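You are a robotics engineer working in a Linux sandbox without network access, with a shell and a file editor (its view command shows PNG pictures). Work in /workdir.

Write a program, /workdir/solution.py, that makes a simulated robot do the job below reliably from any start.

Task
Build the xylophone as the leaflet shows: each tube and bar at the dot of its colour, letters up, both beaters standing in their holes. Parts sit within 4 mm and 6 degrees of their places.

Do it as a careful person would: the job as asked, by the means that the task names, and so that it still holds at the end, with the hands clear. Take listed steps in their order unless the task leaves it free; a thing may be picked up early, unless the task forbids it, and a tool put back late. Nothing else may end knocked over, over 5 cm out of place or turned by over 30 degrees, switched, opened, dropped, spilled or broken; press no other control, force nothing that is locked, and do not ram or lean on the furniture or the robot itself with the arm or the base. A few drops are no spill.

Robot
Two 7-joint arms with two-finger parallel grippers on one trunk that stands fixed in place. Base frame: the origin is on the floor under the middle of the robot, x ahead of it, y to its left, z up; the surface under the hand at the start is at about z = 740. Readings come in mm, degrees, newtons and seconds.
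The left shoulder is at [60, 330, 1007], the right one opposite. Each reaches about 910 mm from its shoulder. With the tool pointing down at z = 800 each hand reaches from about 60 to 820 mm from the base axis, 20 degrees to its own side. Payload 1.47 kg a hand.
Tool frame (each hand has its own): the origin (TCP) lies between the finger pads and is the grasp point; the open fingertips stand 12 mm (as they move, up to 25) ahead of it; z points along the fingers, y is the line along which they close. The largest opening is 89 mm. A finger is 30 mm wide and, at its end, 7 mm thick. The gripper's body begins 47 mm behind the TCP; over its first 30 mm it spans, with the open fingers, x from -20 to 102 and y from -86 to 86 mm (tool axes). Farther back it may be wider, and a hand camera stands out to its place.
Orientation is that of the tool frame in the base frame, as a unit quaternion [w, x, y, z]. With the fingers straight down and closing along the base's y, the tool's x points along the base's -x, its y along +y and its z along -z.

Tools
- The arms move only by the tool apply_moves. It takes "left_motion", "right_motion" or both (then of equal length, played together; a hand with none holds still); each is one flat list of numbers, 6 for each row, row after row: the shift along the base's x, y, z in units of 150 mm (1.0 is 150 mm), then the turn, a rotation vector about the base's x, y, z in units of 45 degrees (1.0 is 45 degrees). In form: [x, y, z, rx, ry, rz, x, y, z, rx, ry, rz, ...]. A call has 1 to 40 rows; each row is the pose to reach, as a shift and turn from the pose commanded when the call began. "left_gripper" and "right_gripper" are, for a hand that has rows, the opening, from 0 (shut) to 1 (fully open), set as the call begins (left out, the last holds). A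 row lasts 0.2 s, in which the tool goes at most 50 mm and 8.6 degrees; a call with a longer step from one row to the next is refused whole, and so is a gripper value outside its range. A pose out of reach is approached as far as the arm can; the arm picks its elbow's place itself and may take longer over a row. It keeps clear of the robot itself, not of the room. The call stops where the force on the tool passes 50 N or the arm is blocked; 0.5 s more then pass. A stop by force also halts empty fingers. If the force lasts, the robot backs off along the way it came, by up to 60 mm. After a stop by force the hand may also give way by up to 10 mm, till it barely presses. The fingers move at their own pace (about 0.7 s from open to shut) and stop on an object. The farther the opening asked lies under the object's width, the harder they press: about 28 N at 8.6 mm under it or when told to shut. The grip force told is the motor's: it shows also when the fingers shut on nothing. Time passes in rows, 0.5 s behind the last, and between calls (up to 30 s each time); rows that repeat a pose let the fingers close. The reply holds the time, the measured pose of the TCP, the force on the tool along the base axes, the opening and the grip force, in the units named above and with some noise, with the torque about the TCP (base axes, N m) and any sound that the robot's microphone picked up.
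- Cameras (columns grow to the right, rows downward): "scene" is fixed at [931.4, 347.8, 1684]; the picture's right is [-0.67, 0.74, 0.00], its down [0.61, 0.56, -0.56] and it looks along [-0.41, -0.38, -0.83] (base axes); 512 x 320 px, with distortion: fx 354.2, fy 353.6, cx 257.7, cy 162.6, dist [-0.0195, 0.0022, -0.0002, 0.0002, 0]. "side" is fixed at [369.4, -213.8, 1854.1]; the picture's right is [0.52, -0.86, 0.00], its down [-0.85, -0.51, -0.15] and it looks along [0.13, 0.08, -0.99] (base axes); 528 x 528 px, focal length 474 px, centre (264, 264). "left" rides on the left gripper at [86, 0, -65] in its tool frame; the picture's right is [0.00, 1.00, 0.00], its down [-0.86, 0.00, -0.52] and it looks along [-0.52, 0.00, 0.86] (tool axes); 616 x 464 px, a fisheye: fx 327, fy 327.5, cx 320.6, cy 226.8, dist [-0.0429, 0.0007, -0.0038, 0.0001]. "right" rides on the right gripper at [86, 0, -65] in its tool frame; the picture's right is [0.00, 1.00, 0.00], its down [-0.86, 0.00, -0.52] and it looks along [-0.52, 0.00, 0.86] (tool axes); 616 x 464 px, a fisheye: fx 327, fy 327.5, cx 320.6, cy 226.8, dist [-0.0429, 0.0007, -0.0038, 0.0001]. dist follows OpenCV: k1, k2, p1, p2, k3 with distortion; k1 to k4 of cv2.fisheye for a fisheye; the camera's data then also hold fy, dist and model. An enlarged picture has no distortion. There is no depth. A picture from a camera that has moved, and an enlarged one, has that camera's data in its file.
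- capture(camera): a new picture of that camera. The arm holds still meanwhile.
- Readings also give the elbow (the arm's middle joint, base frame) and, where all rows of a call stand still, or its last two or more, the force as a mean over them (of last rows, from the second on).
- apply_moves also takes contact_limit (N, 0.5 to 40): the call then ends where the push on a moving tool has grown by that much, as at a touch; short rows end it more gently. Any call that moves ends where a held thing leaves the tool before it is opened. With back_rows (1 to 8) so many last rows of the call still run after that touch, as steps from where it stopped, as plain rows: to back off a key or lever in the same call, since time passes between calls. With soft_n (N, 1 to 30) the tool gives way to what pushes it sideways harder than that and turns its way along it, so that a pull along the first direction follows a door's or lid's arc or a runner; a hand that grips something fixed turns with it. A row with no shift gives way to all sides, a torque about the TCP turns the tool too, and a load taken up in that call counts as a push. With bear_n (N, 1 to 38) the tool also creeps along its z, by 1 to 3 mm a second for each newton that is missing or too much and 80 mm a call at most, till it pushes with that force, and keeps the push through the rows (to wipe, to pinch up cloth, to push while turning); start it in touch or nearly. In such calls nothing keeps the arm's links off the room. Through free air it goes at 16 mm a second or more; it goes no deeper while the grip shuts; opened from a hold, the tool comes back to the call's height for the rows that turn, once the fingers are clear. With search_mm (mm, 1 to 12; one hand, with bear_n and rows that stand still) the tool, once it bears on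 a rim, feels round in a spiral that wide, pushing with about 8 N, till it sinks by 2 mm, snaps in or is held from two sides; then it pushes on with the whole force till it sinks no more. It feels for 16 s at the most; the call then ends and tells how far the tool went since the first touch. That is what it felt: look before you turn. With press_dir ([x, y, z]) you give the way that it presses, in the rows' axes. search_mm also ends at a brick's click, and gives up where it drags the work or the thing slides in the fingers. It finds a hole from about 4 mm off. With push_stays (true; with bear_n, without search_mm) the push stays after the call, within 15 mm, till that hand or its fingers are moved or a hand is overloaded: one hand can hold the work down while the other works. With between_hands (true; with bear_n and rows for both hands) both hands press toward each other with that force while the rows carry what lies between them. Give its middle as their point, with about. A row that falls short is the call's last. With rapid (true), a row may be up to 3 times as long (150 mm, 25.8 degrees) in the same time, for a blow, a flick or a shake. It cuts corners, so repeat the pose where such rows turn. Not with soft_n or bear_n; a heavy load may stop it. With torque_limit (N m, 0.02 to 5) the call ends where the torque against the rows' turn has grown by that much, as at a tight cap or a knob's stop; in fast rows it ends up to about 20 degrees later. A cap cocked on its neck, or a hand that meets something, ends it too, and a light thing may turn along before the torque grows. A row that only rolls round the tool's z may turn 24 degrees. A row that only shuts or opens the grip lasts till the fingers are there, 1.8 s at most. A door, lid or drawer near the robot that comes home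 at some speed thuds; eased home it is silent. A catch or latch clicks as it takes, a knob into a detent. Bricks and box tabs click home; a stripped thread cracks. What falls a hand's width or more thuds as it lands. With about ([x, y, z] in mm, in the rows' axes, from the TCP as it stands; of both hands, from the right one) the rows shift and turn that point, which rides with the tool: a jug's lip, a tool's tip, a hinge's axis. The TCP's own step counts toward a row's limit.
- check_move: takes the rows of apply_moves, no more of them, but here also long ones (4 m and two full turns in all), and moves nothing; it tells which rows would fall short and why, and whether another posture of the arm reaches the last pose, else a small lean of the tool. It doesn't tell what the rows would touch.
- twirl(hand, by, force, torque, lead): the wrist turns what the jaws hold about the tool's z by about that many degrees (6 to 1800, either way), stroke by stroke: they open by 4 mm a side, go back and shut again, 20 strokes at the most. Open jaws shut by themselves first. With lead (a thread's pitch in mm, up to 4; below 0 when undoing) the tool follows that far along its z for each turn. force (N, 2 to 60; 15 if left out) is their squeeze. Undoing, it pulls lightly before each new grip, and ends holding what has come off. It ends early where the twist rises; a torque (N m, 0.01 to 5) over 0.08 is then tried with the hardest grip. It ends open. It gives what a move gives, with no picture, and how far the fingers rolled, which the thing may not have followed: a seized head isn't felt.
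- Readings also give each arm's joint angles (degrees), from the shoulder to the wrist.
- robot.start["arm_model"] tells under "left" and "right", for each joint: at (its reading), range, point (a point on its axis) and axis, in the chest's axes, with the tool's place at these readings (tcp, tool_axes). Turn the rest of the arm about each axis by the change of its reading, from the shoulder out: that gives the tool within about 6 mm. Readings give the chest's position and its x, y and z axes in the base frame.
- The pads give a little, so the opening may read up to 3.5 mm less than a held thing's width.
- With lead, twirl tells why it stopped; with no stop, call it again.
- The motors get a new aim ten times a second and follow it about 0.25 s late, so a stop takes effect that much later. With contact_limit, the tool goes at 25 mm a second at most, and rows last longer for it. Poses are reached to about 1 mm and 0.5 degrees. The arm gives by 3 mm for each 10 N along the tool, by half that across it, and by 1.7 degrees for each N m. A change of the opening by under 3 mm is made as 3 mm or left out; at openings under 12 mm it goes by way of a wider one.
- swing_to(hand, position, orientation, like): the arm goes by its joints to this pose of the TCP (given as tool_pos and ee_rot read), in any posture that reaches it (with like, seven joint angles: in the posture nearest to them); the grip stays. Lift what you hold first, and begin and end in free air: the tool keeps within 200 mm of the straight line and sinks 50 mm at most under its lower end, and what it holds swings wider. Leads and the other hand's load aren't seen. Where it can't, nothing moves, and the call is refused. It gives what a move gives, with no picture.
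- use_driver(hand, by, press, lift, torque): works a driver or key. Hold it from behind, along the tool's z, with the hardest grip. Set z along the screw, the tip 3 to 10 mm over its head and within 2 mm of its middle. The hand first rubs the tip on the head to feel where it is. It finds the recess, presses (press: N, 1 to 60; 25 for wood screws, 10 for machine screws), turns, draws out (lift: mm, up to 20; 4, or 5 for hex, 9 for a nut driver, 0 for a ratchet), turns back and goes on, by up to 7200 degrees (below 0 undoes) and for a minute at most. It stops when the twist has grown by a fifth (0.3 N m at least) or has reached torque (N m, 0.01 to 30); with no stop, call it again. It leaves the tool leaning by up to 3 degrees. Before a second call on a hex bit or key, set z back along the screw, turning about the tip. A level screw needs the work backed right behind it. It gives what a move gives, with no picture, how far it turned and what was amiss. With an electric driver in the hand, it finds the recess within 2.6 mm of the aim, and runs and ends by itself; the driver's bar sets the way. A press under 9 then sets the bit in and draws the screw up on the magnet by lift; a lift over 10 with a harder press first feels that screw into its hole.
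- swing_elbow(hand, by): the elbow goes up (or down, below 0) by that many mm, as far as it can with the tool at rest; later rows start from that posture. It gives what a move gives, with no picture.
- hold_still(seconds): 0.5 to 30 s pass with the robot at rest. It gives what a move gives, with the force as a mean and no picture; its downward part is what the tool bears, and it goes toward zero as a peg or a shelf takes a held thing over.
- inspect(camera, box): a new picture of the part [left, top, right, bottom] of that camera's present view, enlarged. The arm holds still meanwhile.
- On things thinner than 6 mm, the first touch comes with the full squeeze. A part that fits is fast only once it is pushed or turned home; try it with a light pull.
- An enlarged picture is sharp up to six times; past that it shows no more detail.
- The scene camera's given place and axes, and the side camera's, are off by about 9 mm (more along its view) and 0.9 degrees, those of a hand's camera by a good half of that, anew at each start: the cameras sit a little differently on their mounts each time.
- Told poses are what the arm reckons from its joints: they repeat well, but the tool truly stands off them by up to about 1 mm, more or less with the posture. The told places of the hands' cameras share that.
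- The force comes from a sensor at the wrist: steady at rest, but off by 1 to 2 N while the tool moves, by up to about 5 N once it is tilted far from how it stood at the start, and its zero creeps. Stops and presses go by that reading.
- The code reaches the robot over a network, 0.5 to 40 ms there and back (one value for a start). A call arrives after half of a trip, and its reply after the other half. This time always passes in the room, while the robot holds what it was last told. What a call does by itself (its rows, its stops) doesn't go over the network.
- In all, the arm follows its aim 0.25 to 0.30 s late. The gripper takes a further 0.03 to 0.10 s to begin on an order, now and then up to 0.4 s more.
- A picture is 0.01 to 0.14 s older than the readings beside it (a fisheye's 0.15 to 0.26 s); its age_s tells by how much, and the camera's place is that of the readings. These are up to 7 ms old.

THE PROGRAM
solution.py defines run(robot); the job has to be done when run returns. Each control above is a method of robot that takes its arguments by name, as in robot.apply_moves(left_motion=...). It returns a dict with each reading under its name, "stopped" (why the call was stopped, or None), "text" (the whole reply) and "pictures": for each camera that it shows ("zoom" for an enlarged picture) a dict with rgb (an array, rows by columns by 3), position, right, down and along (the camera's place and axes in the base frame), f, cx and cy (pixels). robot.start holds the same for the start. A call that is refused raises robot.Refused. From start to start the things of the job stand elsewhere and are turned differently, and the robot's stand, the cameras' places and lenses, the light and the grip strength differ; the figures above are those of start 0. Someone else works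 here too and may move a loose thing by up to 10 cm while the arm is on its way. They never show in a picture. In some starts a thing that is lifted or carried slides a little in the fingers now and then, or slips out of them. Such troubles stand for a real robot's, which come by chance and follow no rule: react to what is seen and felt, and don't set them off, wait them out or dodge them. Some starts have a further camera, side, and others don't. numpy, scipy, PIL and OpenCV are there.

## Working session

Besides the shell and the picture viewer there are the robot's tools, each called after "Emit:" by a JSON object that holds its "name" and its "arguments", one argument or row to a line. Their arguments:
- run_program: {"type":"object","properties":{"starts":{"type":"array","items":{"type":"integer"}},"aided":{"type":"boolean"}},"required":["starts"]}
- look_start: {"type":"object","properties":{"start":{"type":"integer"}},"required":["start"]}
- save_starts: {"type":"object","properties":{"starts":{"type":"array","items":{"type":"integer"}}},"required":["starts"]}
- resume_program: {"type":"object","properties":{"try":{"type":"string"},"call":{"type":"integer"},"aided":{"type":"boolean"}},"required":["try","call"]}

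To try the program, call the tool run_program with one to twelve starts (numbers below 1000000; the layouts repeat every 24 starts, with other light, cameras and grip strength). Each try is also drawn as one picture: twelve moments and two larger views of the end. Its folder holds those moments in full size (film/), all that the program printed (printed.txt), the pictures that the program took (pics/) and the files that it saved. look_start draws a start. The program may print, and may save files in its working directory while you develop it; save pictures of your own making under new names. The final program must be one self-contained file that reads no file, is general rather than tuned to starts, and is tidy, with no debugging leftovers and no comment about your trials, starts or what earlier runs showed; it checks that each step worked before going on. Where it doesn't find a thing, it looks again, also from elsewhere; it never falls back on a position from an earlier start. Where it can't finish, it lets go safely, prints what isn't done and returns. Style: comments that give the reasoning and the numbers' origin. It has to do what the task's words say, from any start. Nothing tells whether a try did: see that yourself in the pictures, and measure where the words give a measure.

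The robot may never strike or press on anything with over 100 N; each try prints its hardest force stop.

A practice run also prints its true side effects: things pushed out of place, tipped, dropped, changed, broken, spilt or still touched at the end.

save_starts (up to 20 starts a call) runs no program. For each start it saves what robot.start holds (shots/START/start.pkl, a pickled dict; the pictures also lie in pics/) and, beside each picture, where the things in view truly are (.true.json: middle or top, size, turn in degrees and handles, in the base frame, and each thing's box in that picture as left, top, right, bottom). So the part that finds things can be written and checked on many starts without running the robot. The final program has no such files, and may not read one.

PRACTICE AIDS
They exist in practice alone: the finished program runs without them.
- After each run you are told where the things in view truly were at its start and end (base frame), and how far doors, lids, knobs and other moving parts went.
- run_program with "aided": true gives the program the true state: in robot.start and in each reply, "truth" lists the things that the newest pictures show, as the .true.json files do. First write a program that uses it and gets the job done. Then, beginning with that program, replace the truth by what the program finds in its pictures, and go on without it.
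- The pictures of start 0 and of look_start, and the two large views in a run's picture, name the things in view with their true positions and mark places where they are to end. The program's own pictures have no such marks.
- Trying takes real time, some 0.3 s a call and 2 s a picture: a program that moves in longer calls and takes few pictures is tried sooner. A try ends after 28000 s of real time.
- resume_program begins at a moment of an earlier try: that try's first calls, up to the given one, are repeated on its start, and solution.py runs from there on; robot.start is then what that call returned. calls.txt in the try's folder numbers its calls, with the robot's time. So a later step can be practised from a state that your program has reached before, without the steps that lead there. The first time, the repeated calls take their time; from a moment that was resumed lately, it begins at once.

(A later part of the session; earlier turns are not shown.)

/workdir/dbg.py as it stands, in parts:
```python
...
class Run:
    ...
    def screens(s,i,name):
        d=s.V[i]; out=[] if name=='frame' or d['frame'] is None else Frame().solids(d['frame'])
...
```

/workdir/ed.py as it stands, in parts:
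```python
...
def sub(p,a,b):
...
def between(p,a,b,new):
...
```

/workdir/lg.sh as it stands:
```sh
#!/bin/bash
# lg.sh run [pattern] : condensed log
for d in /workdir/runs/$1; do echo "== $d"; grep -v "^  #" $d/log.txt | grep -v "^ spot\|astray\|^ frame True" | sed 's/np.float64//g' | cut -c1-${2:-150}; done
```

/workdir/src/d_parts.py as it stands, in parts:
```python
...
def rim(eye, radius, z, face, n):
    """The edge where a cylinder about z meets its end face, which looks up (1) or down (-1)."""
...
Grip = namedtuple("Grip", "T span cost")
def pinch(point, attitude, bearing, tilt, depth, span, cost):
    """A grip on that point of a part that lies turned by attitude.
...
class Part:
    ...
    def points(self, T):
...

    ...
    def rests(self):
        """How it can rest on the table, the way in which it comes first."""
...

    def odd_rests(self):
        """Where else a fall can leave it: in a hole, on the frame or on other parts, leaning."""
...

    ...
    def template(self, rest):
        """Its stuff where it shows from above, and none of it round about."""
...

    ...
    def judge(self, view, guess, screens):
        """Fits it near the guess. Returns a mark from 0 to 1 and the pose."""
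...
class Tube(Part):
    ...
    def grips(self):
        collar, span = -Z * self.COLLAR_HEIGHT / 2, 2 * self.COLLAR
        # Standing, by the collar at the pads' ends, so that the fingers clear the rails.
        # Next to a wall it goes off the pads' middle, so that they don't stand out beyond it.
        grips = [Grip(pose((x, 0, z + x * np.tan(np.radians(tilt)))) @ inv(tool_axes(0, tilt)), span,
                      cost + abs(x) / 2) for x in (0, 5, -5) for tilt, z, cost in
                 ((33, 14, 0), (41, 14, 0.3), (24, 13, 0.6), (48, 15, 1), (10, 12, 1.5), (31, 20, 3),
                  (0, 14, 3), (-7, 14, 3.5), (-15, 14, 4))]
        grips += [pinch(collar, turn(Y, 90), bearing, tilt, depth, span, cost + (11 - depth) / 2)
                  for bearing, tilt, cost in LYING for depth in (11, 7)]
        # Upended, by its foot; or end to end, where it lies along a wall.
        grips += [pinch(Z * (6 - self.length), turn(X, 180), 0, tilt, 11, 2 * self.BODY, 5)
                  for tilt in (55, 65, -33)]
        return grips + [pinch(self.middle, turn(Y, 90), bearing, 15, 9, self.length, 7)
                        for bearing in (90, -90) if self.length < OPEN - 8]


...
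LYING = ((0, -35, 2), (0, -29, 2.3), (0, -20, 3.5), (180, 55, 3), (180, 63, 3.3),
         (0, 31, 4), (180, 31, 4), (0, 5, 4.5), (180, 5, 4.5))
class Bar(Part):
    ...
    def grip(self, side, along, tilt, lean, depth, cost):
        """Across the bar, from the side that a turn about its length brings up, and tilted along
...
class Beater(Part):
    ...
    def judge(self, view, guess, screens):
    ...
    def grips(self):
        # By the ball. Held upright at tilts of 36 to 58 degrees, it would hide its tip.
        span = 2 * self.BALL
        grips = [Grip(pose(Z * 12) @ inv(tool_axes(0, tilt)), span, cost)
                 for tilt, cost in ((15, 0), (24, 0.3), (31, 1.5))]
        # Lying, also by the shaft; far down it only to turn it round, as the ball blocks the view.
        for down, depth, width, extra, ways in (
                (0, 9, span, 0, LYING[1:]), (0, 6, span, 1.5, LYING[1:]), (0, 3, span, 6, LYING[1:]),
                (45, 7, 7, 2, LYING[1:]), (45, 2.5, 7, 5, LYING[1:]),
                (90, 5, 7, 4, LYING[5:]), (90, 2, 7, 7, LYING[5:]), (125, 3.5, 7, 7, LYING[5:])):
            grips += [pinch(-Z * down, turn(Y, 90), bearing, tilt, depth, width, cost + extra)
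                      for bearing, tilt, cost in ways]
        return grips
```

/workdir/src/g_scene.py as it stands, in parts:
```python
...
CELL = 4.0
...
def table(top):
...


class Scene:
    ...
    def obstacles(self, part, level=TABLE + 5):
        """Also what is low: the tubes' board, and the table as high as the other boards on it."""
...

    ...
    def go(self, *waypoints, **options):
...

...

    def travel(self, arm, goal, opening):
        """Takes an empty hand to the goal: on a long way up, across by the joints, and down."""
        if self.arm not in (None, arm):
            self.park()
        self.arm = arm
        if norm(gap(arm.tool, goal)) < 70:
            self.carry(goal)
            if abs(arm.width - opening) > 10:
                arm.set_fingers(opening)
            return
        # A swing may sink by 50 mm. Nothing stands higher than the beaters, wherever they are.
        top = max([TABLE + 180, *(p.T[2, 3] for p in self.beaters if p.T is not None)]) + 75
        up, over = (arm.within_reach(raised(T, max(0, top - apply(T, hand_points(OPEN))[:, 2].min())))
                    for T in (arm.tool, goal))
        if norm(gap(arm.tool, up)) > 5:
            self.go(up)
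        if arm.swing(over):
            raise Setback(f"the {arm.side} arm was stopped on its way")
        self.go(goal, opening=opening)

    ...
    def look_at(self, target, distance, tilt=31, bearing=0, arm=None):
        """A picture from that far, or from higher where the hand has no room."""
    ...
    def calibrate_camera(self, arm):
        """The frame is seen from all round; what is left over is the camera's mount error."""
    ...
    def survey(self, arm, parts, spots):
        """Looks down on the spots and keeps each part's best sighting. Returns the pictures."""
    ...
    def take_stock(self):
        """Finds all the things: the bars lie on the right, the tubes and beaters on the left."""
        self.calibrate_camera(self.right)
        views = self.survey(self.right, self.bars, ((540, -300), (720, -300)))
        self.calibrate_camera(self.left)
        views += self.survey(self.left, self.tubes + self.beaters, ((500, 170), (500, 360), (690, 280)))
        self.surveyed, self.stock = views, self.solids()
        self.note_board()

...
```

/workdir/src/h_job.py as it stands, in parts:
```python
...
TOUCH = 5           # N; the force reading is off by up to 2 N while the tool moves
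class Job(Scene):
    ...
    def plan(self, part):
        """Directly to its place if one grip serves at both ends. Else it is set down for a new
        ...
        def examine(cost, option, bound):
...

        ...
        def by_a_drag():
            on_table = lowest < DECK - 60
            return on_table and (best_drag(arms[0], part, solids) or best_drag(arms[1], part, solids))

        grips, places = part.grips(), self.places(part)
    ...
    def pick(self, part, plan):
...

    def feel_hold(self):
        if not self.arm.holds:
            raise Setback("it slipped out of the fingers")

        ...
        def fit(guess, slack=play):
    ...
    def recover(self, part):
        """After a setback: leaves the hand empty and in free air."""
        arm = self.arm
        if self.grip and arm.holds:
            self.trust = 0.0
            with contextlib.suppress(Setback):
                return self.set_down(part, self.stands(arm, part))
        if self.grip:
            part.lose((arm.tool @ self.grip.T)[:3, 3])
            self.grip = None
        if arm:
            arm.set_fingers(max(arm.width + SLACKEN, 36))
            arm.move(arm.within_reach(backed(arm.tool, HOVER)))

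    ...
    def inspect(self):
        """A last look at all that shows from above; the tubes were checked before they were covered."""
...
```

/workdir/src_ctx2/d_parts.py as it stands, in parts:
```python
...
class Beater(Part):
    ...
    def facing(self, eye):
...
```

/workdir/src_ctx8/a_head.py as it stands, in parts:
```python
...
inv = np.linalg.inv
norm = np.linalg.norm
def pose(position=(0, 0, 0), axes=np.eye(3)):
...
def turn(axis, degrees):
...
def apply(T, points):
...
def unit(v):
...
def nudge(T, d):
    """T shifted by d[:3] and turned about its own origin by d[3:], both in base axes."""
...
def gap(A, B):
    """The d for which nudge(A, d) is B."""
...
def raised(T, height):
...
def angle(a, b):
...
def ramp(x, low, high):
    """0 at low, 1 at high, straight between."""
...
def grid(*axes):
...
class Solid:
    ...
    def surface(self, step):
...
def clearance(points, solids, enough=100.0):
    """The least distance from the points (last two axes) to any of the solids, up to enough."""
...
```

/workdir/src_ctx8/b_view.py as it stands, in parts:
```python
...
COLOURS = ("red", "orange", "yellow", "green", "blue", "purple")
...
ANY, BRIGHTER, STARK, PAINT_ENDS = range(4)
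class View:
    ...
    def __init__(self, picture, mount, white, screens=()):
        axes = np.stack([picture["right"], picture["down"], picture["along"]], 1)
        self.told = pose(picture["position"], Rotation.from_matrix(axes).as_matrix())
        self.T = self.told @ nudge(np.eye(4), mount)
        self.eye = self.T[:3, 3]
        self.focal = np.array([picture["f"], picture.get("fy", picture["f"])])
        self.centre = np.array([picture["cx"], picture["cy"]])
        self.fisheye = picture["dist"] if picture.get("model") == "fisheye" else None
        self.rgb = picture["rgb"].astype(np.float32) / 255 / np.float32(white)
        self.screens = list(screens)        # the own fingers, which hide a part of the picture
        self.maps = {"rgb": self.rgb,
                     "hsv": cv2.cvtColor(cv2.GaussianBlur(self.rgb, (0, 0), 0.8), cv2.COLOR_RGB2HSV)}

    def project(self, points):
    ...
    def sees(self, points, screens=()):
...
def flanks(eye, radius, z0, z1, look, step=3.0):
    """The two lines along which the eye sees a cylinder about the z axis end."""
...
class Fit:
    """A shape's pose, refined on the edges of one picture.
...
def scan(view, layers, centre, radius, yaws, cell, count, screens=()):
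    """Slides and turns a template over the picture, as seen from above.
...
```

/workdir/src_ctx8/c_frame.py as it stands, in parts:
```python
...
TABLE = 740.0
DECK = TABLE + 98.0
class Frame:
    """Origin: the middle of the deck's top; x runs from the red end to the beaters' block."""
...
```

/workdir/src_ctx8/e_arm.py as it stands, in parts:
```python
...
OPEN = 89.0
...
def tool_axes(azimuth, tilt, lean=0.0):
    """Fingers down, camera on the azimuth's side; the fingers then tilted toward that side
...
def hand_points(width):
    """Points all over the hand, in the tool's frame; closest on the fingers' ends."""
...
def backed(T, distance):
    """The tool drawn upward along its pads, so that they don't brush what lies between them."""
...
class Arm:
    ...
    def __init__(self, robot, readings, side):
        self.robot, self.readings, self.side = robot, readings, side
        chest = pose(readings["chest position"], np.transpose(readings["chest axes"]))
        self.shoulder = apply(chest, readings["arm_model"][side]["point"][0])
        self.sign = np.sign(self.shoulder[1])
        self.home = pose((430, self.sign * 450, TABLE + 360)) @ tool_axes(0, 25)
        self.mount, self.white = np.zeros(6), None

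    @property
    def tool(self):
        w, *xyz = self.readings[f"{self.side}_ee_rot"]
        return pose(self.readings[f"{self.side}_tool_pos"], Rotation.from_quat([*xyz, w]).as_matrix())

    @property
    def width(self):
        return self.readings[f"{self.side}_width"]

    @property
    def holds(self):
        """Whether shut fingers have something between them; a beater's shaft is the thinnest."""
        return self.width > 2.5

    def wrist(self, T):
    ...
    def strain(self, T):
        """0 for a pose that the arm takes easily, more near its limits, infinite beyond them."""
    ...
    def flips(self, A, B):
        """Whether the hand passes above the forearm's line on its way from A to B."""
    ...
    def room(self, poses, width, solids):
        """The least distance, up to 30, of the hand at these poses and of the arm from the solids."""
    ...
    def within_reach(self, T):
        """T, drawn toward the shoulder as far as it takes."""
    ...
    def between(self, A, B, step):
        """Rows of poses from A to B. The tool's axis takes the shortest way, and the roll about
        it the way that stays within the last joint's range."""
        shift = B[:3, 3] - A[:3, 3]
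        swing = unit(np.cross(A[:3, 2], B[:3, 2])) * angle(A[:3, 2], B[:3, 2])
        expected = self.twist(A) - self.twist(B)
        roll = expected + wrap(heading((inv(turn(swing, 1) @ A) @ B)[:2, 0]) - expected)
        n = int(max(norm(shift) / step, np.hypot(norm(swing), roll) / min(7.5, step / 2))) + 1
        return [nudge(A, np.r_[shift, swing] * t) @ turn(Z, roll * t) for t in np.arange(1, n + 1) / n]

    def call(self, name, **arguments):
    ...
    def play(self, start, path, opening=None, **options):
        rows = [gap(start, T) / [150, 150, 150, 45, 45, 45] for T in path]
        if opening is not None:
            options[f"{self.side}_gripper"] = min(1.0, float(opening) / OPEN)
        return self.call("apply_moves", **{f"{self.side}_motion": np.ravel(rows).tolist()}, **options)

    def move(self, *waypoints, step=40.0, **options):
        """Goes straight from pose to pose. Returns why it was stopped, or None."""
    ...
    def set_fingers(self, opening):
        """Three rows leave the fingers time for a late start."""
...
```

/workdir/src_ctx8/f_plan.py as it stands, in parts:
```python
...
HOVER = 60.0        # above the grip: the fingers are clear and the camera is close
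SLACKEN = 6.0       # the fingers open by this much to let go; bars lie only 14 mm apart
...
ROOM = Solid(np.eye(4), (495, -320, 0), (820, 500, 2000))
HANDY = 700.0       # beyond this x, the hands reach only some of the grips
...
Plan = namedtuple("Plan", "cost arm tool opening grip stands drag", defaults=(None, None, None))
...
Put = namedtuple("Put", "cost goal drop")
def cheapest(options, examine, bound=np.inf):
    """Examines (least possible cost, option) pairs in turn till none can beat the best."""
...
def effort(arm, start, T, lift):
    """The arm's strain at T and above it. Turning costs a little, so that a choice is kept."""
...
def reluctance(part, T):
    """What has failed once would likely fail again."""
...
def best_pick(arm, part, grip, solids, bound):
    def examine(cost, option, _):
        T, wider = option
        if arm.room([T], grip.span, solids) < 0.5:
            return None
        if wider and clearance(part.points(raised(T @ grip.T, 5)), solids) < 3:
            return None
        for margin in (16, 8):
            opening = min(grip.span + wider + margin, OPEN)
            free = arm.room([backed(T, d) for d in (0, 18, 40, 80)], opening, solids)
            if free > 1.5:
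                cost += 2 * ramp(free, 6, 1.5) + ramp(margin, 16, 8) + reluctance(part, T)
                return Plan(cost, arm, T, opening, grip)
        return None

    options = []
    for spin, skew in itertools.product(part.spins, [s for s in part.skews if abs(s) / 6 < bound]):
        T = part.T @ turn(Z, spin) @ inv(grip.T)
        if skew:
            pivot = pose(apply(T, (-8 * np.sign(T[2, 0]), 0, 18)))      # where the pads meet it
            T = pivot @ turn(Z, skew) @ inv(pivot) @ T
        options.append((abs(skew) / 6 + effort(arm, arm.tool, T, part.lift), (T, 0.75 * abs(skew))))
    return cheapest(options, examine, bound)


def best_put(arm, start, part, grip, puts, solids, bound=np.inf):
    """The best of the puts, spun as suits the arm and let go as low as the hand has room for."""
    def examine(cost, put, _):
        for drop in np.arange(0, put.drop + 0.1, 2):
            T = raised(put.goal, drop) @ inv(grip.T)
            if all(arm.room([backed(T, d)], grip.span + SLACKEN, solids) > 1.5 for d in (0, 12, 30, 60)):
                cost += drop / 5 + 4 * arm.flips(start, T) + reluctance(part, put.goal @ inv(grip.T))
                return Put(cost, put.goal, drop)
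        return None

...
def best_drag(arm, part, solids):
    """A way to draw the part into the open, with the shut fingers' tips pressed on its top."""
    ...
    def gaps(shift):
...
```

```bash
cd /workdir; ls runs/022_start96 runs/022_start96/film; ./lg.sh '022_start96' 150 | grep -A14 "INSTALL purple tube"; for s in 101 103; do ./lg.sh "022_start$s" 150 | grep -B3 -A7 SETBACK; done; grep -c MISS runs/022_*/log.txt
```

```text
runs/022_start96:
calls.txt
film
film.png
log.pkl
log.txt
pics
printed.txt
solution.py

runs/022_start96/film:
00_0s.png
01_27s.png
02_73s.png
03_97s.png
04_132s.png
05_167s.png
06_225s.png
07_283s.png
08_351s.png
09_444s.png
10_580s.png
11_692s.png
INSTALL purple tube call 167 cpu 44
 close v38 1.0 [647 111 784] 
 PICK 3.0 l az45 tilt33 lean0 open 49 direct
SETBACK #173 the fingers shut to 0 mm, not 33
 close v40 0.88 [560 80 783] 
 close v41 0.94 [560 80 784] 
 PICK 2.6 l az-75 tilt41 lean0 open 49 direct
 grip v42 0.89/98 best0.89 [0.1 0.7 0 0 -0.1 0] 
 grip v43 0.88/98 best0.88 [0 -0.2 0.5 0 0 0] 
 peck in az-83 tilt41 lean0
 let go [507 -85 857] tilt 0
 CHECK v44 purple tube 0.91 [0.2 0.6 0.6 0.5 0 0] 
INSTALL red bar call 201 cpu 53
 close v45 0.91 [564 -358 768] 
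 PICK 4.5 r az86 tilt28 lean2 open 40 direct
INSTALL blue bar call 274 cpu 53
 close v60 0.98 [523 -282 765] 
 PICK 2.7 r az90 tilt30 lean0 open 48 direct
SETBACK #282 the right arm was stopped: stopped in row 7 (right hand): the held thing left the tool
 SPOT v62 blue bar 0.99 [529 -230 763] 
 close v63 1.0 [529 -229 764] 
 close v64 0.98 [528 -230 764] 
 PICK 2.7 r az85 tilt24 lean0 open 48 direct
SETBACK #302 the right arm was stopped: stopped in row 5 (right hand): the held thing left the tool
 SPOT v66 blue bar 1.0 [527 -231 763] 
 close v67 1.0 [526 -231 764] 
 close v68 0.95 [526 -231 764] 
 PICK 2.7 r az87 tilt23 lean0 open 48 direct
 grip v69 0.91/80 best0.91 [0.4 -0.5 -1.4 0.6 1.7 0.1] 
 grip v70 0.96/79 best0.96 [0.2 0 0.1 0.7 -0.6 0.7] 
 peck in az92 tilt30 lean1
INSTALL yellow bar call 225 cpu 66
 close v49 1.0 [463 -291 766] 
 PICK 3.2 r az84 tilt30 lean-0 open 48 direct
SETBACK #233 the right arm was stopped: stopped in row 9 (right hand): the held thing left the tool
 SPOT v51 yellow bar 0.99 [472 -226 750] 
 close v52 0.99 [472 -226 750] 
 close v53 1.0 [472 -225 749] 
 PICK 25.3 r az76 tilt59 lean2 open 48 STAGE
 grip v54 0.94/112 best0.94 [-1.3 -0.1 0.6 -0.6 0.2 0.1] 
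 let go [707 109 814] tilt 51
 close v55 0.97 [674 110 755] 
runs/022_start100/log.txt:0
runs/022_start101/log.txt:1
runs/022_start102/log.txt:0
runs/022_start103/log.txt:0
runs/022_start104/log.txt:0
runs/022_start105/log.txt:0
runs/022_start108/log.txt:0
runs/022_start112/log.txt:0
runs/022_start113/log.txt:0
runs/022_start96/log.txt:0
runs/022_start97/log.txt:0
runs/022_start99/log.txt:0
```

View /workdir/runs/022_start104/film.png

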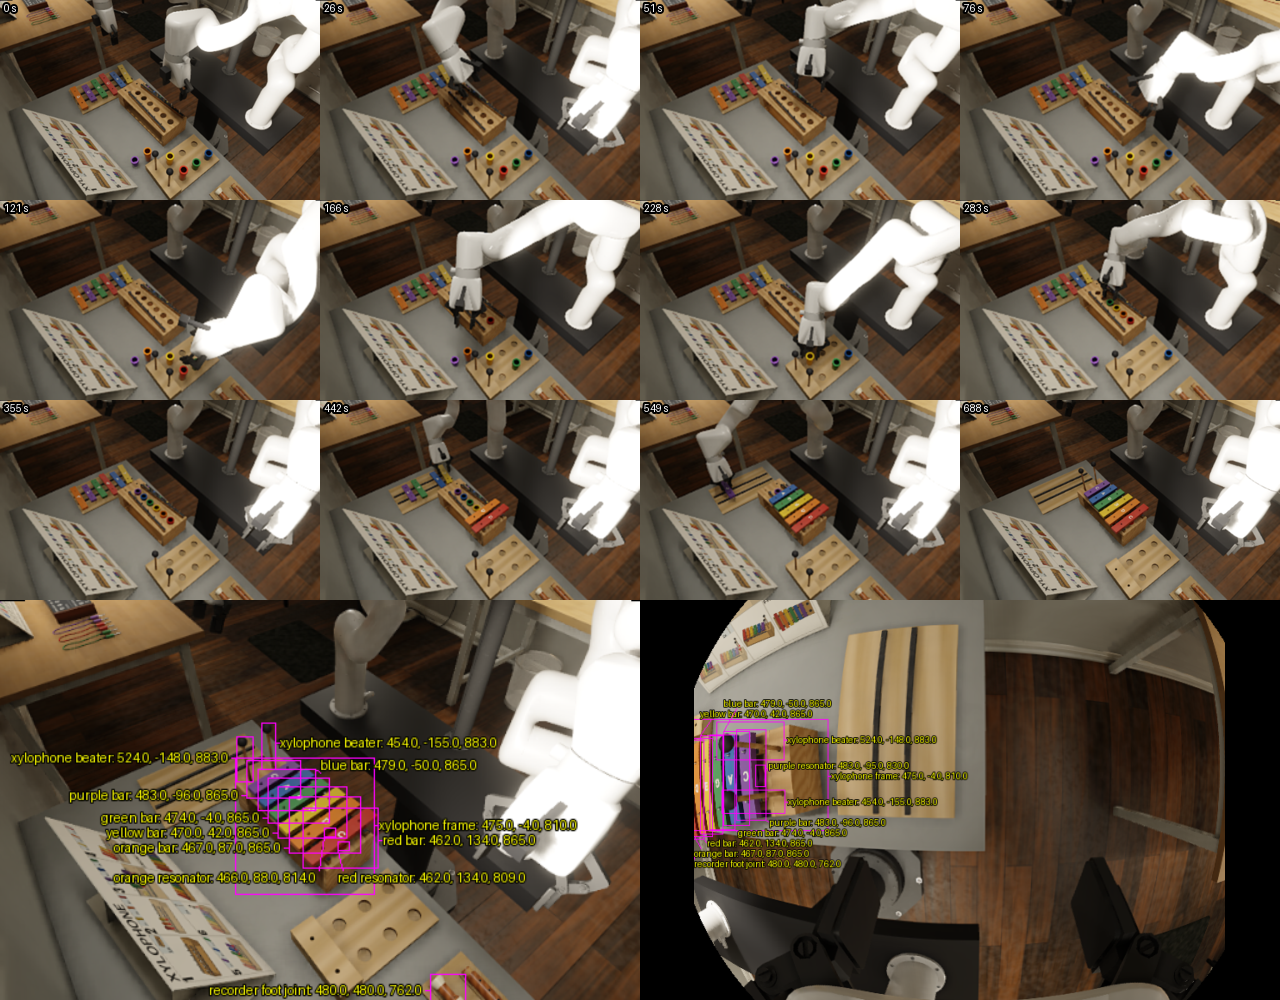

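```bash
cd /workdir && cp -r src src_022 && awk 'length>100 {print FILENAME":"FNR": "$0}' src/*.py | sed 's/^src\///'
```

```text
b_view.py:28:                      "hsv": cv2.cvtColor(cv2.GaussianBlur(self.rgb, (0, 0), 0.8), cv2.COLOR_RGB2HSV)}
b_view.py:62:                 result = ramp(cv2.morphologyEx(soft, cv2.MORPH_GRADIENT, np.ones((5, 5))).max(2), 0, 0.1)
b_view.py:78:                 result = np.maximum(glare, suits * ramp(saturation, low, high) * ramp(bright, 0.08, 0.2))
b_view.py:153:     suits = np.where(look == BRIGHTER, rises, np.where(look == STARK, ~rises * ramp(plain, 0.07, 0.16), 1))
b_view.py:184:         for width in np.geomspace(max(3.0, reach * scale), 2.5, 5).round()[[0, 0, 1, 2, 2, 3, 4, 4]]:
c_frame.py:74:         return layers + [(COLOURS[i], grid([self.SLOT_X[i] - 9, self.SLOT_X[i] + 9], [-60, -25, 25, 60],
c_frame.py:99:         for out, start, end in ((Y, (a, b), (-40, b)), (-Y, (a, -b), (-40, -b)), (-X, (a, -b), (a, b))):
c_frame.py:116:         return np.ravel(np.divide(gaps, [1, 1, 1.5, 0.3, 0.3, 0.15]))       # mostly the arm's errors
d_parts.py:30:     return Grip(pose((x, 0, z)) @ inv(tool_axes(bearing, tilt)) @ attitude @ pose(-point), span, cost)
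d_parts.py:97:         return shares.pop(self.stuff) - max(shares.values()) / 2        # in the shade, yellow is half orange
d_parts.py:124:         if guess is self.T and fit.support > 0.82 and fit.count > 40 and norm(gap(guess, fit.T)[:3]) < 10:
d_parts.py:133:         """A fit may settle in a wrong attitude; so it is begun anew from all round, while that helps."""
d_parts.py:160:         return fit.support > 0.65 and norm(off[:2]) < 8 and abs(off[2]) < 4.5 and norm(off[3:]) < 4.5, T
d_parts.py:191:         edges = [rim(eye, self.COLLAR, 0, 1, 48), flanks(eye, self.COLLAR, -self.COLLAR_HEIGHT, 0, PAINT_ENDS)]
d_parts.py:217:         grips = [Grip(pose((x, 0, z + x * np.tan(np.radians(tilt)))) @ inv(tool_axes(0, tilt)), span,
d_parts.py:219:                  ((33, 14, 0), (41, 14, 0.3), (24, 13, 0.6), (48, 15, 1), (10, 12, 1.5), (31, 20, 3),
d_parts.py:249:               *((pitch / 4, turn(X, pitch)) for pitch in (52, 62, 72)), (25, turn(Z, 90) @ turn(Y, 180))]
d_parts.py:273:         shown = [(unit(eye - self.middle - n * self.half) @ n) * (self.WIDTH if n[2] else self.THICK)
d_parts.py:295:             return grid([-11, 11], y, z), np.vstack([grid([-24, 24], y, z), grid([-10, 0, 10], ends, z)])
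d_parts.py:297:         return grid(x, y, [-4, -10]), np.vstack([grid(x, y, [8, -22]), grid(x, ends, [-4, -7, -10])])
d_parts.py:304:         if angle(view.eye - facing[:3, 3], facing[:3, 2]) > 62 or not view.sees(patch, screens).all():
d_parts.py:331:         ways = [*product([0], (0, -25, 25), (31, 44, 54, 16, 0), (0, 6, -6, 11, -11, 16, -16, 20, -20),
d_parts.py:395:         ball = Fit(view, self.ball, T, [1] * 6, 1, screens)     # any two lines could pass for the shaft
d_parts.py:409:         for score, x, y, _ in scan(view, self.template(rest), centre, radius, [0], 2.5, 5, screens[:1]):
d_parts.py:419:             ways = scan(view, layers, (x, y), 0, np.arange(0, 360, 1.5), 2, 3) if rest[2, 2] < 0.99 else [[0]]
d_parts.py:420:             sightings += [self.judge(view, pose((x, y, 0)) @ turn(Z, way[-1]) @ start, screens) for way in ways]
d_parts.py:436:                 (0, 9, span, 0, LYING[1:]), (0, 6, span, 1.5, LYING[1:]), (0, 3, span, 6, LYING[1:]),
e_arm.py:82:         return pose(self.readings[f"{self.side}_tool_pos"], Rotation.from_quat([*xyz, w]).as_matrix())
e_arm.py:108:         cosine = min(1.0, (self.FORE ** 2 + stretch ** 2 - self.UPPER ** 2) / (2 * self.FORE * stretch))
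e_arm.py:134:         """The least distance, up to 30, of the hand at these poses and of the arm from the solids."""
e_arm.py:139:             wrists.append(T[:3, 3] - self.HAND * T[:3, 2] - self.OFFSET * unit(Z - T[:3, 2] * T[2, 2]))
e_arm.py:142:         return min(clearance(hand, solids, 30), clearance(wrist + np.outer([70, 140], back), solids) - 55,
e_arm.py:166:         return [nudge(A, np.r_[shift, swing] * t) @ turn(Z, roll * t) for t in np.arange(1, n + 1) / n]
e_arm.py:180:         return self.call("apply_moves", **{f"{self.side}_motion": np.ravel(rows).tolist()}, **options)
e_arm.py:220:         reply = self.robot.inspect(camera=self.side, box=np.r_[middle - half, middle + half].tolist())
f_plan.py:73:             if all(arm.room([backed(T, d)], grip.span + SLACKEN, solids) > 1.5 for d in (0, 12, 30, 60)):
f_plan.py:74:                 cost += drop / 5 + 4 * arm.flips(start, T) + reluctance(part, put.goal @ inv(grip.T))
f_plan.py:101:         if arm.strain(pose(shift) @ T) < np.inf and arm.room([pose(shift * t) @ T for t in (0.3, 0.6, 1)], 0, solids) > 2:
f_plan.py:111:             shifts.append(((50 - gaps(shift).mean()) / 2 + outlying / 5 + distance / 20 + 10 * again, shift))
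f_plan.py:113:     for yaw, tilt, lean in itertools.product(along + np.arange(0, 360, 30), (0, 31, 50, -20), (0, 22, -22, 40, -40)):
f_plan.py:118:             T = pose(np.r_[(middle + at * axis)[:2], points[np.abs(extent - at) < 8, 2].max()] - tip) @ axes
f_plan.py:120:             if least < np.inf and arm.room([T], 0, solids) > 2 and arm.room([backed(T, HOVER)], 14, solids) > 2:
f_plan.py:121:                 options += [(least + reluctance(part, T) + cost, (T, shift)) for cost, shift in shifts]
g_scene.py:56:         points = np.vstack([hand_points(round(arm.width))[::3], *(solid.surface(8) for solid in load)])
g_scene.py:63:             clear = (h for h in range(0, 300, 8) if clearance(apply(T, points) + Z * h, solids, 20) > 15)
g_scene.py:67:         heights = np.minimum(np.maximum.accumulate(heights), np.maximum.accumulate(heights[::-1])[::-1])
g_scene.py:68:         self.go(*(arm.within_reach(raised(T, z - T[2, 3])) for T, z in zip(way, heights)), goal, step=24)
g_scene.py:82:         up, over = (arm.within_reach(raised(T, max(0, top - apply(T, hand_points(OPEN))[:, 2].min())))
g_scene.py:111:             built_in = [s for part in self.parts if part.seated for s in part.solids(guess @ part.place)]
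g_scene.py:151:                 view = self.look_at(self.frame.T[:3, 3] + (x, y * arm.sign, 0), 260, tilt, bearing, arm)
g_scene.py:219:         self.even = np.maximum(self.even, CELL * cv2.distanceTransform(np.uint8(even), cv2.DIST_L2, 5))
g_scene.py:239:         views += self.survey(self.left, self.tubes + self.beaters, ((500, 170), (500, 360), (690, 280)))
g_scene.py:268:         spots = sorted(grid([500, 700], [-380, -190, 0, 190, 380]), key=lambda spot: norm(spot - first))
g_scene.py:273:                 mark, part.T = self.spot(view, part, view.eye, 250, part.rests() + part.odd_rests(), mistaken)
h_job.py:46:                         puts.append(Put(costs[best] + cost + askew + rough + 4 * ramp(free, 60, 12), T, 14))
h_job.py:60:             put = pick and best_put(arm, pick.tool, part, grip, puts, at_put, bound - cost - pick.cost)
h_job.py:77:             return on_table and (best_drag(arms[0], part, solids) or best_drag(arms[1], part, solids))
h_job.py:133:         touched = arm.move(backed(plan.tool, 40), backed(plan.tool, -feel), step=5, opening=plan.opening,
h_job.py:142:         if not arm.holds or not -8 < arm.width - plan.grip.span < max(8, plan.opening - plan.grip.span - 16):
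h_job.py:290:                 off, across = norm(spots, axis=1) / part.clearance, spots @ self.arm.tool[:3, 1] / part.clearance
h_job.py:308:             tried = (apply(self.arm.tool @ self.grip.T, part.leads) - apply(entry, part.leads)).mean(0)
h_job.py:331:         arm.set_fingers(max(arm.width + SLACKEN + 1, 14))       # the opening reads a little low in a hold
h_job.py:382:         """A last look at all that shows from above; the tubes were checked before they were covered."""
h_job.py:385:             view = self.look_at(apply(self.frame.T, np.mean([p.place[:3, 3] for p in parts], 0)), 230, 20)
h_job.py:396:                 if part not in self.bars or self.tubes[part.slot].seated:      # a bar covers its hole
```

```bash
cd /workdir && python3 - <<'E'
from ed import *
# ---- b_view
sub('b_view','''        self.maps = {"rgb": self.rgb,
                     "hsv": cv2.cvtColor(cv2.GaussianBlur(self.rgb, (0, 0), 0.8), cv2.COLOR_RGB2HSV)}
''','''        smooth = cv2.GaussianBlur(self.rgb, (0, 0), 0.8)
        self.maps = {"rgb": self.rgb, "hsv": cv2.cvtColor(smooth, cv2.COLOR_RGB2HSV)}
''')
sub('b_view','''                result = ramp(cv2.morphologyEx(soft, cv2.MORPH_GRADIENT, np.ones((5, 5))).max(2), 0, 0.1)
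''','''                spread = cv2.morphologyEx(soft, cv2.MORPH_GRADIENT, np.ones((5, 5)))
                result = ramp(spread.max(2), 0, 0.1)
''')
sub('b_view','''                result = np.maximum(glare, suits * ramp(saturation, low, high) * ramp(bright, 0.08, 0.2))
''','''                result = suits * ramp(saturation, low, high) * ramp(bright, 0.08, 0.2)
                result = np.maximum(result, glare)
''')
sub('b_view','''    suits = np.where(look == BRIGHTER, rises, np.where(look == STARK, ~rises * ramp(plain, 0.07, 0.16), 1))
''','''    falls_far = ~rises * ramp(plain, 0.07, 0.16)
    suits = np.where(look == BRIGHTER, rises, np.where(look == STARK, falls_far, 1))
''')
sub('b_view','''        for width in np.geomspace(max(3.0, reach * scale), 2.5, 5).round()[[0, 0, 1, 2, 2, 3, 4, 4]]:
''','''        widths = np.geomspace(max(3.0, reach * scale), 2.5, 5).round()      # ever more narrowly
        for width in np.repeat(widths, [2, 1, 2, 1, 2]):
''')
# ---- c_frame
sub('c_frame','''        return layers + [(COLOURS[i], grid([self.SLOT_X[i] - 9, self.SLOT_X[i] + 9], [-60, -25, 25, 60],
                                           [DECK + 34]), 0.2) for i in bars]
''','''        bar_top = grid([-9, 9], [-60, -25, 25, 60], [DECK + 34])
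        return layers + [(COLOURS[i], bar_top + X * self.SLOT_X[i], 0.2) for i in bars]
''')
sub('c_frame','''        for out, start, end in ((Y, (a, b), (-40, b)), (-Y, (a, -b), (-40, -b)), (-X, (a, -b), (a, b))):
''','''        for out, start, end in ((Y, (a, b), (-40, b)), (-Y, (a, -b), (-40, -b)),
                                (-X, (a, -b), (a, b))):
''')
sub('c_frame','''        return np.ravel(np.divide(gaps, [1, 1, 1.5, 0.3, 0.3, 0.15]))       # mostly the arm's errors
''','''        return np.ravel(np.divide(gaps, [1, 1, 1.5, 0.3, 0.3, 0.15]))   # mostly the arm's errors
''')
# ---- d_parts
sub('d_parts','''    return Grip(pose((x, 0, z)) @ inv(tool_axes(bearing, tilt)) @ attitude @ pose(-point), span, cost)
''','''    T = pose((x, 0, z)) @ inv(tool_axes(bearing, tilt)) @ attitude @ pose(-point)
    return Grip(T, span, cost)
''')
sub('d_parts','''        return shares.pop(self.stuff) - max(shares.values()) / 2        # in the shade, yellow is half orange
''','''        # In the shade, yellow is half orange; so other paints count only half.
        return shares.pop(self.stuff) - max(shares.values()) / 2
''')
sub('d_parts','''        if guess is self.T and fit.support > 0.82 and fit.count > 40 and norm(gap(guess, fit.T)[:3]) < 10:
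''','''        unmoved = guess is self.T and norm(gap(guess, fit.T)[:3]) < 10
        if unmoved and fit.support > 0.82 and fit.count > 40:
''')
sub('d_parts','''        """A fit may settle in a wrong attitude; so it is begun anew from all round, while that helps."""
''','''        """A fit may settle in a wrong attitude; so it is begun anew from all round."""
''')
sub('d_parts','''        return fit.support > 0.65 and norm(off[:2]) < 8 and abs(off[2]) < 4.5 and norm(off[3:]) < 4.5, T
''','''        level_and_low = norm(off[3:]) < 4.5 and abs(off[2]) < 4.5
        return fit.support > 0.65 and norm(off[:2]) < 8 and level_and_low, T
''')
sub('d_parts','''        edges = [rim(eye, self.COLLAR, 0, 1, 48), flanks(eye, self.COLLAR, -self.COLLAR_HEIGHT, 0, PAINT_ENDS)]
''','''        edges = [rim(eye, self.COLLAR, 0, 1, 48),
                 flanks(eye, self.COLLAR, -self.COLLAR_HEIGHT, 0, PAINT_ENDS)]
''')
between('d_parts','''        grips = [Grip(pose((x, 0, z + x * np.tan''','''        grips += [pinch(collar''','''        tilts = ((33, 14, 0), (41, 14, 0.3), (24, 13, 0.6), (48, 15, 1), (10, 12, 1.5),
                 (31, 20, 3), (0, 14, 3), (-7, 14, 3.5), (-15, 14, 4))      # with depths and costs
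        grips = [Grip(pose((x, 0, z + x * np.tan(np.radians(tilt)))) @ inv(tool_axes(0, tilt)),
                      span, cost + abs(x) / 2) for x in (0, 5, -5) for tilt, z, cost in tilts]
''')
sub('d_parts','''              *((pitch / 4, turn(X, pitch)) for pitch in (52, 62, 72)), (25, turn(Z, 90) @ turn(Y, 180))]
''','''              *((pitch / 4, turn(X, pitch)) for pitch in (52, 62, 72)),
              (25, turn(Z, 90) @ turn(Y, 180))]
''')
sub('d_parts','''        shown = [(unit(eye - self.middle - n * self.half) @ n) * (self.WIDTH if n[2] else self.THICK)
                 for n in faces]
''','''        shown = [(unit(eye - self.middle - n * self.half) @ n)
                 * (self.WIDTH if n[2] else self.THICK) for n in faces]
''')
sub('d_parts','''            return grid([-11, 11], y, z), np.vstack([grid([-24, 24], y, z), grid([-10, 0, 10], ends, z)])
        x = [np.sign(rest[2, 0]) * self.WIDTH / 2]
        return grid(x, y, [-4, -10]), np.vstack([grid(x, y, [8, -22]), grid(x, ends, [-4, -7, -10])])
''','''            return (grid([-11, 11], y, z),
                    np.vstack([grid([-24, 24], y, z), grid([-10, 0, 10], ends, z)]))
        x = [np.sign(rest[2, 0]) * self.WIDTH / 2]      # it lies on its narrow side
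        return (grid(x, y, [-4, -10]),
                np.vstack([grid(x, y, [8, -22]), grid(x, ends, [-4, -7, -10])]))
''')
sub('d_parts','''        if angle(view.eye - facing[:3, 3], facing[:3, 2]) > 62 or not view.sees(patch, screens).all():
''','''        grazing = angle(view.eye - facing[:3, 3], facing[:3, 2]) > 62
        if grazing or not view.sees(patch, screens).all():
''')
sub('d_parts','''        ways = [*product([0], (0, -25, 25), (31, 44, 54, 16, 0), (0, 6, -6, 11, -11, 16, -16, 20, -20),
                         (14, 11, 8), [0]),
''','''        ways = [*product([0], (0, -25, 25), (31, 44, 54, 16, 0),
                         (0, 6, -6, 11, -11, 16, -16, 20, -20), (14, 11, 8), [0]),
''')
sub('d_parts','''        ball = Fit(view, self.ball, T, [1] * 6, 1, screens)     # any two lines could pass for the shaft
''','''        # Any two lines could pass for the shaft, so the ball has to be there too.
        ball = Fit(view, self.ball, T, [1] * 6, 1, screens)
''')
sub('d_parts','''        for score, x, y, _ in scan(view, self.template(rest), centre, radius, [0], 2.5, 5, screens[:1]):
''','''        balls = scan(view, self.template(rest), centre, radius, [0], 2.5, 5, screens[:1])
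        for score, x, y, _ in balls:
''')
sub('d_parts','''            ways = scan(view, layers, (x, y), 0, np.arange(0, 360, 1.5), 2, 3) if rest[2, 2] < 0.99 else [[0]]
            sightings += [self.judge(view, pose((x, y, 0)) @ turn(Z, way[-1]) @ start, screens) for way in ways]
''','''            yaws = [0] if rest[2, 2] > 0.99 else [
                way[-1] for way in scan(view, layers, (x, y), 0, np.arange(0, 360, 1.5), 2, 3)]
            sightings += [self.judge(view, pose((x, y, 0)) @ turn(Z, yaw) @ start, screens)
                          for yaw in yaws]
''')
between('d_parts','''        for down, depth, width, extra, ways in (''','''        return grips\n''','''        for down, depth, extra in ((0, 9, 0), (0, 6, 1.5), (0, 3, 6), (45, 7, 2), (45, 2.5, 5),
                                   (90, 5, 4), (90, 2, 7), (125, 3.5, 7)):
            width = 2 * self.SHAFT if down else span
            grips += [pinch(-Z * down, turn(Y, 90), bearing, tilt, depth, width, cost + extra)
                      for bearing, tilt, cost in LYING[1 if down < 90 else 5:]]
''')
# ---- e_arm
sub('e_arm','''        return pose(self.readings[f"{self.side}_tool_pos"], Rotation.from_quat([*xyz, w]).as_matrix())
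''','''        axes = Rotation.from_quat([*xyz, w]).as_matrix()
        return pose(self.readings[f"{self.side}_tool_pos"], axes)
''')
sub('e_arm','''        cosine = min(1.0, (self.FORE ** 2 + stretch ** 2 - self.UPPER ** 2) / (2 * self.FORE * stretch))
''','''        cosine = (self.FORE ** 2 + stretch ** 2 - self.UPPER ** 2) / (2 * self.FORE * stretch)
        cosine = min(1.0, cosine)
''')
sub('e_arm','''        """The least distance, up to 30, of the hand at these poses and of the arm from the solids."""
''','''        """How far, up to 30 mm, the hand at these poses and the arm stay from the solids."""
''')
sub('e_arm','''            wrists.append(T[:3, 3] - self.HAND * T[:3, 2] - self.OFFSET * unit(Z - T[:3, 2] * T[2, 2]))
''','''            wrists.append(apply(T, -Z * self.HAND) - self.OFFSET * unit(Z - T[:3, 2] * T[2, 2]))
''')
sub('e_arm','''        return min(clearance(hand, solids, 30), clearance(wrist + np.outer([70, 140], back), solids) - 55,
''','''        return min(clearance(hand, solids, 30),
                   clearance(wrist + np.outer([70, 140], back), solids) - 55,
''')
sub('e_arm','''        n = int(max(norm(shift) / step, np.hypot(norm(swing), roll) / min(7.5, step / 2))) + 1
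        return [nudge(A, np.r_[shift, swing] * t) @ turn(Z, roll * t) for t in np.arange(1, n + 1) / n]
''','''        # A row may turn by 8.6 degrees at most.
        n = int(max(norm(shift) / step, np.hypot(norm(swing), roll) / min(7.5, step / 2))) + 1
        return [nudge(A, np.r_[shift, swing] * t) @ turn(Z, roll * t)
                for t in np.arange(1, n + 1) / n]
''')
sub('e_arm','''        rows = [gap(start, T) / [150, 150, 150, 45, 45, 45] for T in path]
''','''        rows = [gap(start, T) / [150, 150, 150, 45, 45, 45] for T in path]
        options[f"{self.side}_motion"] = np.ravel(rows).tolist()
''')
sub('e_arm','''        return self.call("apply_moves", **{f"{self.side}_motion": np.ravel(rows).tolist()}, **options)
''','''        return self.call("apply_moves", **options)
''')
sub('e_arm','''        reply = self.robot.inspect(camera=self.side, box=np.r_[middle - half, middle + half].tolist())
''','''        box = np.r_[middle - half, middle + half].tolist()
        reply = self.robot.inspect(camera=self.side, box=box)
''')
# ---- f_plan
sub('f_plan','''            if all(arm.room([backed(T, d)], grip.span + SLACKEN, solids) > 1.5 for d in (0, 12, 30, 60)):
                cost += drop / 5 + 4 * arm.flips(start, T) + reluctance(part, put.goal @ inv(grip.T))
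                return Put(cost, put.goal, drop)
''','''            way_out = (backed(T, d) for d in (0, 12, 30, 60))
            if all(arm.room([P], grip.span + SLACKEN, solids) > 1.5 for P in way_out):
                cost += reluctance(part, put.goal @ inv(grip.T))
                return Put(cost + drop / 5 + 4 * arm.flips(start, T), put.goal, drop)
''')
between('f_plan','''    def examine(cost, option, _):
        T, shift = option''',None,'''    def examine(cost, option, _):
        T, shift = option
        way = [pose(shift * t) @ T for t in (0.3, 0.6, 1)]
        if arm.strain(way[-1]) < np.inf and arm.room(way, 0, solids) > 2:
            return Plan(cost, arm, T, 14, drag=shift)
        return None

    # Where to: not into anything, and best to an open, handy spot where it hasn't been yet.
    shifts = []
    for yaw, distance in itertools.product(along + np.arange(0, 360, 22.5), (20, 48, 90)):
        shift = turn(Z, yaw)[:3, 0] * distance
        if all(gaps(shift * t).min() > min(0, gaps(0).min()) - 2 for t in np.linspace(0.2, 1, 5)):
            goal, cramped = middle + shift, 50 - gaps(shift).mean()
            outlying = max(0, ROOM.distance(goal) + 20, goal[0] - HANDY - 40)
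            again = sum(norm(goal - spot) < 30 for spot in part.stood)
            shifts.append((cramped / 2 + outlying / 5 + distance / 20 + 10 * again, shift))
    # How: with the hand's lowest point on its middle, or else near one of its ends.
    options = []
    for yaw, tilt, lean in itertools.product(along + np.arange(0, 360, 30), (0, 31, 50, -20),
                                             (0, 22, -22, 40, -40)):
        axes = tool_axes(yaw, tilt, lean)
        hand = apply(axes, hand_points(0))
        tip = hand[hand[:, 2] < hand[:, 2].min() + 1].mean(0)
        for extra, at in zip((2, 0, 2), np.linspace(extent.min() + 12, extent.max() - 12, 3)):
            top = np.r_[(middle + at * axis)[:2], points[np.abs(extent - at) < 8, 2].max()]
            T = pose(top - tip) @ axes
            least = extra + abs(tilt) / 60 + abs(lean) / 20 + effort(arm, arm.tool, T, HOVER)
            if (least < np.inf and arm.room([T], 0, solids) > 2
                    and arm.room([backed(T, HOVER)], 14, solids) > 2):
                least += reluctance(part, T)
                options += [(least + cost, (T, shift)) for cost, shift in shifts]
    return cheapest(options, examine)
''')
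# ---- g_scene
between('g_scene','''        points = np.vstack([hand_points(round(arm.width))''','''    def travel(''','''        points = np.vstack([hand_points(round(arm.width))[::3], *(s.surface(8) for s in load)])
        solids = [*self.solids(), table(TABLE + 25)]        # for low things that aren't known
        if droop > 15:
            solids.append(self.frame.solids(raised(self.frame.T, Frame.PIN_TOP + droop - 15))[0])
        way = [arm.tool, *arm.between(arm.tool, goal, 16)]
        heights = []
        for T in way:
            clear = (rise for rise in range(0, 300, 8)
                     if clearance(apply(T, points) + Z * rise, solids, 20) > 15)
            heights.append(T[2, 3] + next(clear, 300))
        # Rise a step early and sink a step late, and don't dip between two obstacles.
        heights, highest_so_far = maximum_filter1d(heights, 3), np.maximum.accumulate
        heights = np.minimum(highest_so_far(heights), highest_so_far(heights[::-1])[::-1])
        way = [arm.within_reach(raised(T, z - T[2, 3])) for T, z in zip(way, heights)]
        self.go(*way, goal, step=24)

''')
sub('g_scene','''        up, over = (arm.within_reach(raised(T, max(0, top - apply(T, hand_points(OPEN))[:, 2].min())))
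                    for T in (arm.tool, goal))
''','''        hand = hand_points(OPEN)
        up, over = (arm.within_reach(raised(T, max(0, top - apply(T, hand)[:, 2].min())))
                    for T in (arm.tool, goal))
''')
sub('g_scene','''            built_in = [s for part in self.parts if part.seated for s in part.solids(guess @ part.place)]
''','''            built_in = [s for p in self.parts if p.seated for s in p.solids(guess @ p.place)]
''')
sub('g_scene','''                view = self.look_at(self.frame.T[:3, 3] + (x, y * arm.sign, 0), 260, tilt, bearing, arm)
''','''                target = self.frame.T[:3, 3] + (x, y * arm.sign, 0)
                view = self.look_at(target, 260, tilt, bearing, arm)
''')
sub('g_scene','''        self.even = np.maximum(self.even, CELL * cv2.distanceTransform(np.uint8(even), cv2.DIST_L2, 5))
''','''        radius = CELL * cv2.distanceTransform(np.uint8(even), cv2.DIST_L2, 5)
        self.even = np.maximum(self.even, radius)
''')
sub('g_scene','''        views = self.survey(self.right, self.bars, ((540, -300), (720, -300)))
        self.calibrate_camera(self.left)
        views += self.survey(self.left, self.tubes + self.beaters, ((500, 170), (500, 360), (690, 280)))
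''','''        views = self.survey(self.right, self.bars, [(540, -300), (720, -300)])
        self.calibrate_camera(self.left)
        views += self.survey(self.left, self.tubes + self.beaters,
                             [(500, 170), (500, 360), (690, 280)])
''')
sub('g_scene','''        spots = sorted(grid([500, 700], [-380, -190, 0, 190, 380]), key=lambda spot: norm(spot - first))
''','''        rests = part.rests() + part.odd_rests()
        spots = sorted(grid([500, 700], np.linspace(-380, 380, 5)), key=lambda p: norm(p - first))
''')
sub('g_scene','''250, part.rests() + part.odd_rests(), mistaken)''','''250, rests, mistaken)''')
# ---- h_job
sub('h_job','''                        puts.append(Put(costs[best] + cost + askew + rough + 4 * ramp(free, 60, 12), T, 14))
''','''                        cramped = 4 * ramp(free, 60, 12)
                        puts.append(Put(costs[best] + cost + askew + rough + cramped, T, 14))
''')
sub('h_job','''            put = pick and best_put(arm, pick.tool, part, grip, puts, at_put, bound - cost - pick.cost)
            return put and pick._replace(cost=cost + pick.cost + put.cost,
                                         stands=None if puts is places else puts)
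''','''            if pick is None:
                return None
            cost += pick.cost
            put = best_put(arm, pick.tool, part, grip, puts, at_put, bound - cost)
            stands = None if puts is places else puts
            return put and pick._replace(cost=cost + put.cost, stands=stands)
''')
sub('h_job','''            on_table = lowest < DECK - 60
            return on_table and (best_drag(arms[0], part, solids) or best_drag(arms[1], part, solids))
''','''            if lowest > DECK - 60:      # it isn't on the table
                return None
            return best_drag(arms[0], part, solids) or best_drag(arms[1], part, solids)
''')
sub('h_job','''        touched = arm.move(backed(plan.tool, 40), backed(plan.tool, -feel), step=5, opening=plan.opening,
                           contact_limit=TOUCH + 1)
''','''        touched = arm.move(backed(plan.tool, 40), backed(plan.tool, -feel), step=5,
                           opening=plan.opening, contact_limit=TOUCH + 1)
''')
sub('h_job','''        if not arm.holds or not -8 < arm.width - plan.grip.span < max(8, plan.opening - plan.grip.span - 16):
''','''        widest = max(plan.grip.span + 8, plan.opening - 16)
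        if not arm.holds or not plan.grip.span - 8 < arm.width < widest:
''')
sub('h_job','''                off, across = norm(spots, axis=1) / part.clearance, spots @ self.arm.tool[:3, 1] / part.clearance
''','''                off = norm(spots, axis=1) / part.clearance
                across = spots @ self.arm.tool[:3, 1] / part.clearance
''')
sub('h_job','''            tried = (apply(self.arm.tool @ self.grip.T, part.leads) - apply(entry, part.leads)).mean(0)
''','''            tried = apply(self.held - entry, part.leads).mean(0)
''')
sub('h_job','''        arm.set_fingers(max(arm.width + SLACKEN + 1, 14))       # the opening reads a little low in a hold
''','''        arm.set_fingers(max(arm.width + SLACKEN + 1, 14))   # in a hold, the opening reads low
''')
sub('h_job','''        """A last look at all that shows from above; the tubes were checked before they were covered."""
''','''        """A last look at all that shows; the tubes were checked before they were covered."""
''')
sub('h_job','''            view = self.look_at(apply(self.frame.T, np.mean([p.place[:3, 3] for p in parts], 0)), 230, 20)
''','''            middle = np.mean([part.place[:3, 3] for part in parts], 0)
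            view = self.look_at(apply(self.frame.T, middle), 230, 20)
''')
sub('h_job','''                if part not in self.bars or self.tubes[part.slot].seated:      # a bar covers its hole
''','''                # A bar would cover the hole for its tube.
                if part not in self.bars or self.tubes[part.slot].seated:
''')
s=open('src/h_job.py').read()
print(s.count('self.arm.tool @ self.grip.T'), s.count('arm.tool @ self.grip.T'))
s=s.replace('(arm.tool @ self.grip.T)[:3, 3]','self.held[:3, 3]').replace('self.arm.tool @ self.grip.T','self.held').replace('arm.tool @ self.grip.T','self.held')
open('src/h_job.py','w').write(s)
sub('h_job','''    def feel_hold(self):
''','''    @property
    def held(self):
        """The pose of the part in the hand."""
        return self.arm.tool @ self.grip.T

    def feel_hold(self):
''')
E
awk 'length>100 {print FILENAME":"FNR": "$0}' src/*.py; grep -n "self.held" src/h_job.py; python3 build.py; tail -12 src/d_parts.py
```

```text
6 9
223:        close = self.arm.enlarge(view, apply(self.held, beater.leads[0]))
233:        shaft = cylinder(self.held, 2, -beater.length, 0)
276:            if not self.follow_frame(view, part.solids(self.held)):
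278:                fit = self.spot_frame(self.arm.look(), part.solids(self.held))
285:            if norm(gap(self.held, pose(shift) @ put.goal)) < 4 + offset[2] / 3:
311:                T, feel = self.held, 10 * (part in self.beaters and put.drop == 0)
320:            tried = apply(self.held - entry, part.leads).mean(0)
334:        down = raised(arm.tool, TABLE - 6 - part.points(self.held)[:, 2].min())
342:        part.T, self.grip = self.held, None
355:            part.lose(self.held[:3, 3])
2158 lines
    def grips(self):
        # By the ball. Held upright at tilts of 36 to 58 degrees, it would hide its tip.
        span = 2 * self.BALL
        grips = [Grip(pose(Z * 12) @ inv(tool_axes(0, tilt)), span, cost)
                 for tilt, cost in ((15, 0), (24, 0.3), (31, 1.5))]
        # Lying, also by the shaft; far down it only to turn it round, as the ball blocks the view.
        for down, depth, extra in ((0, 9, 0), (0, 6, 1.5), (0, 3, 6), (45, 7, 2), (45, 2.5, 5),
                                   (90, 5, 4), (90, 2, 7), (125, 3.5, 7)):
            width = 2 * self.SHAFT if down else span
            grips += [pinch(-Z * down, turn(Y, 90), bearing, tilt, depth, width, cost + extra)
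                      for bearing, tilt, cost in LYING[1 if down < 90 else 5:]]
        return grips
```

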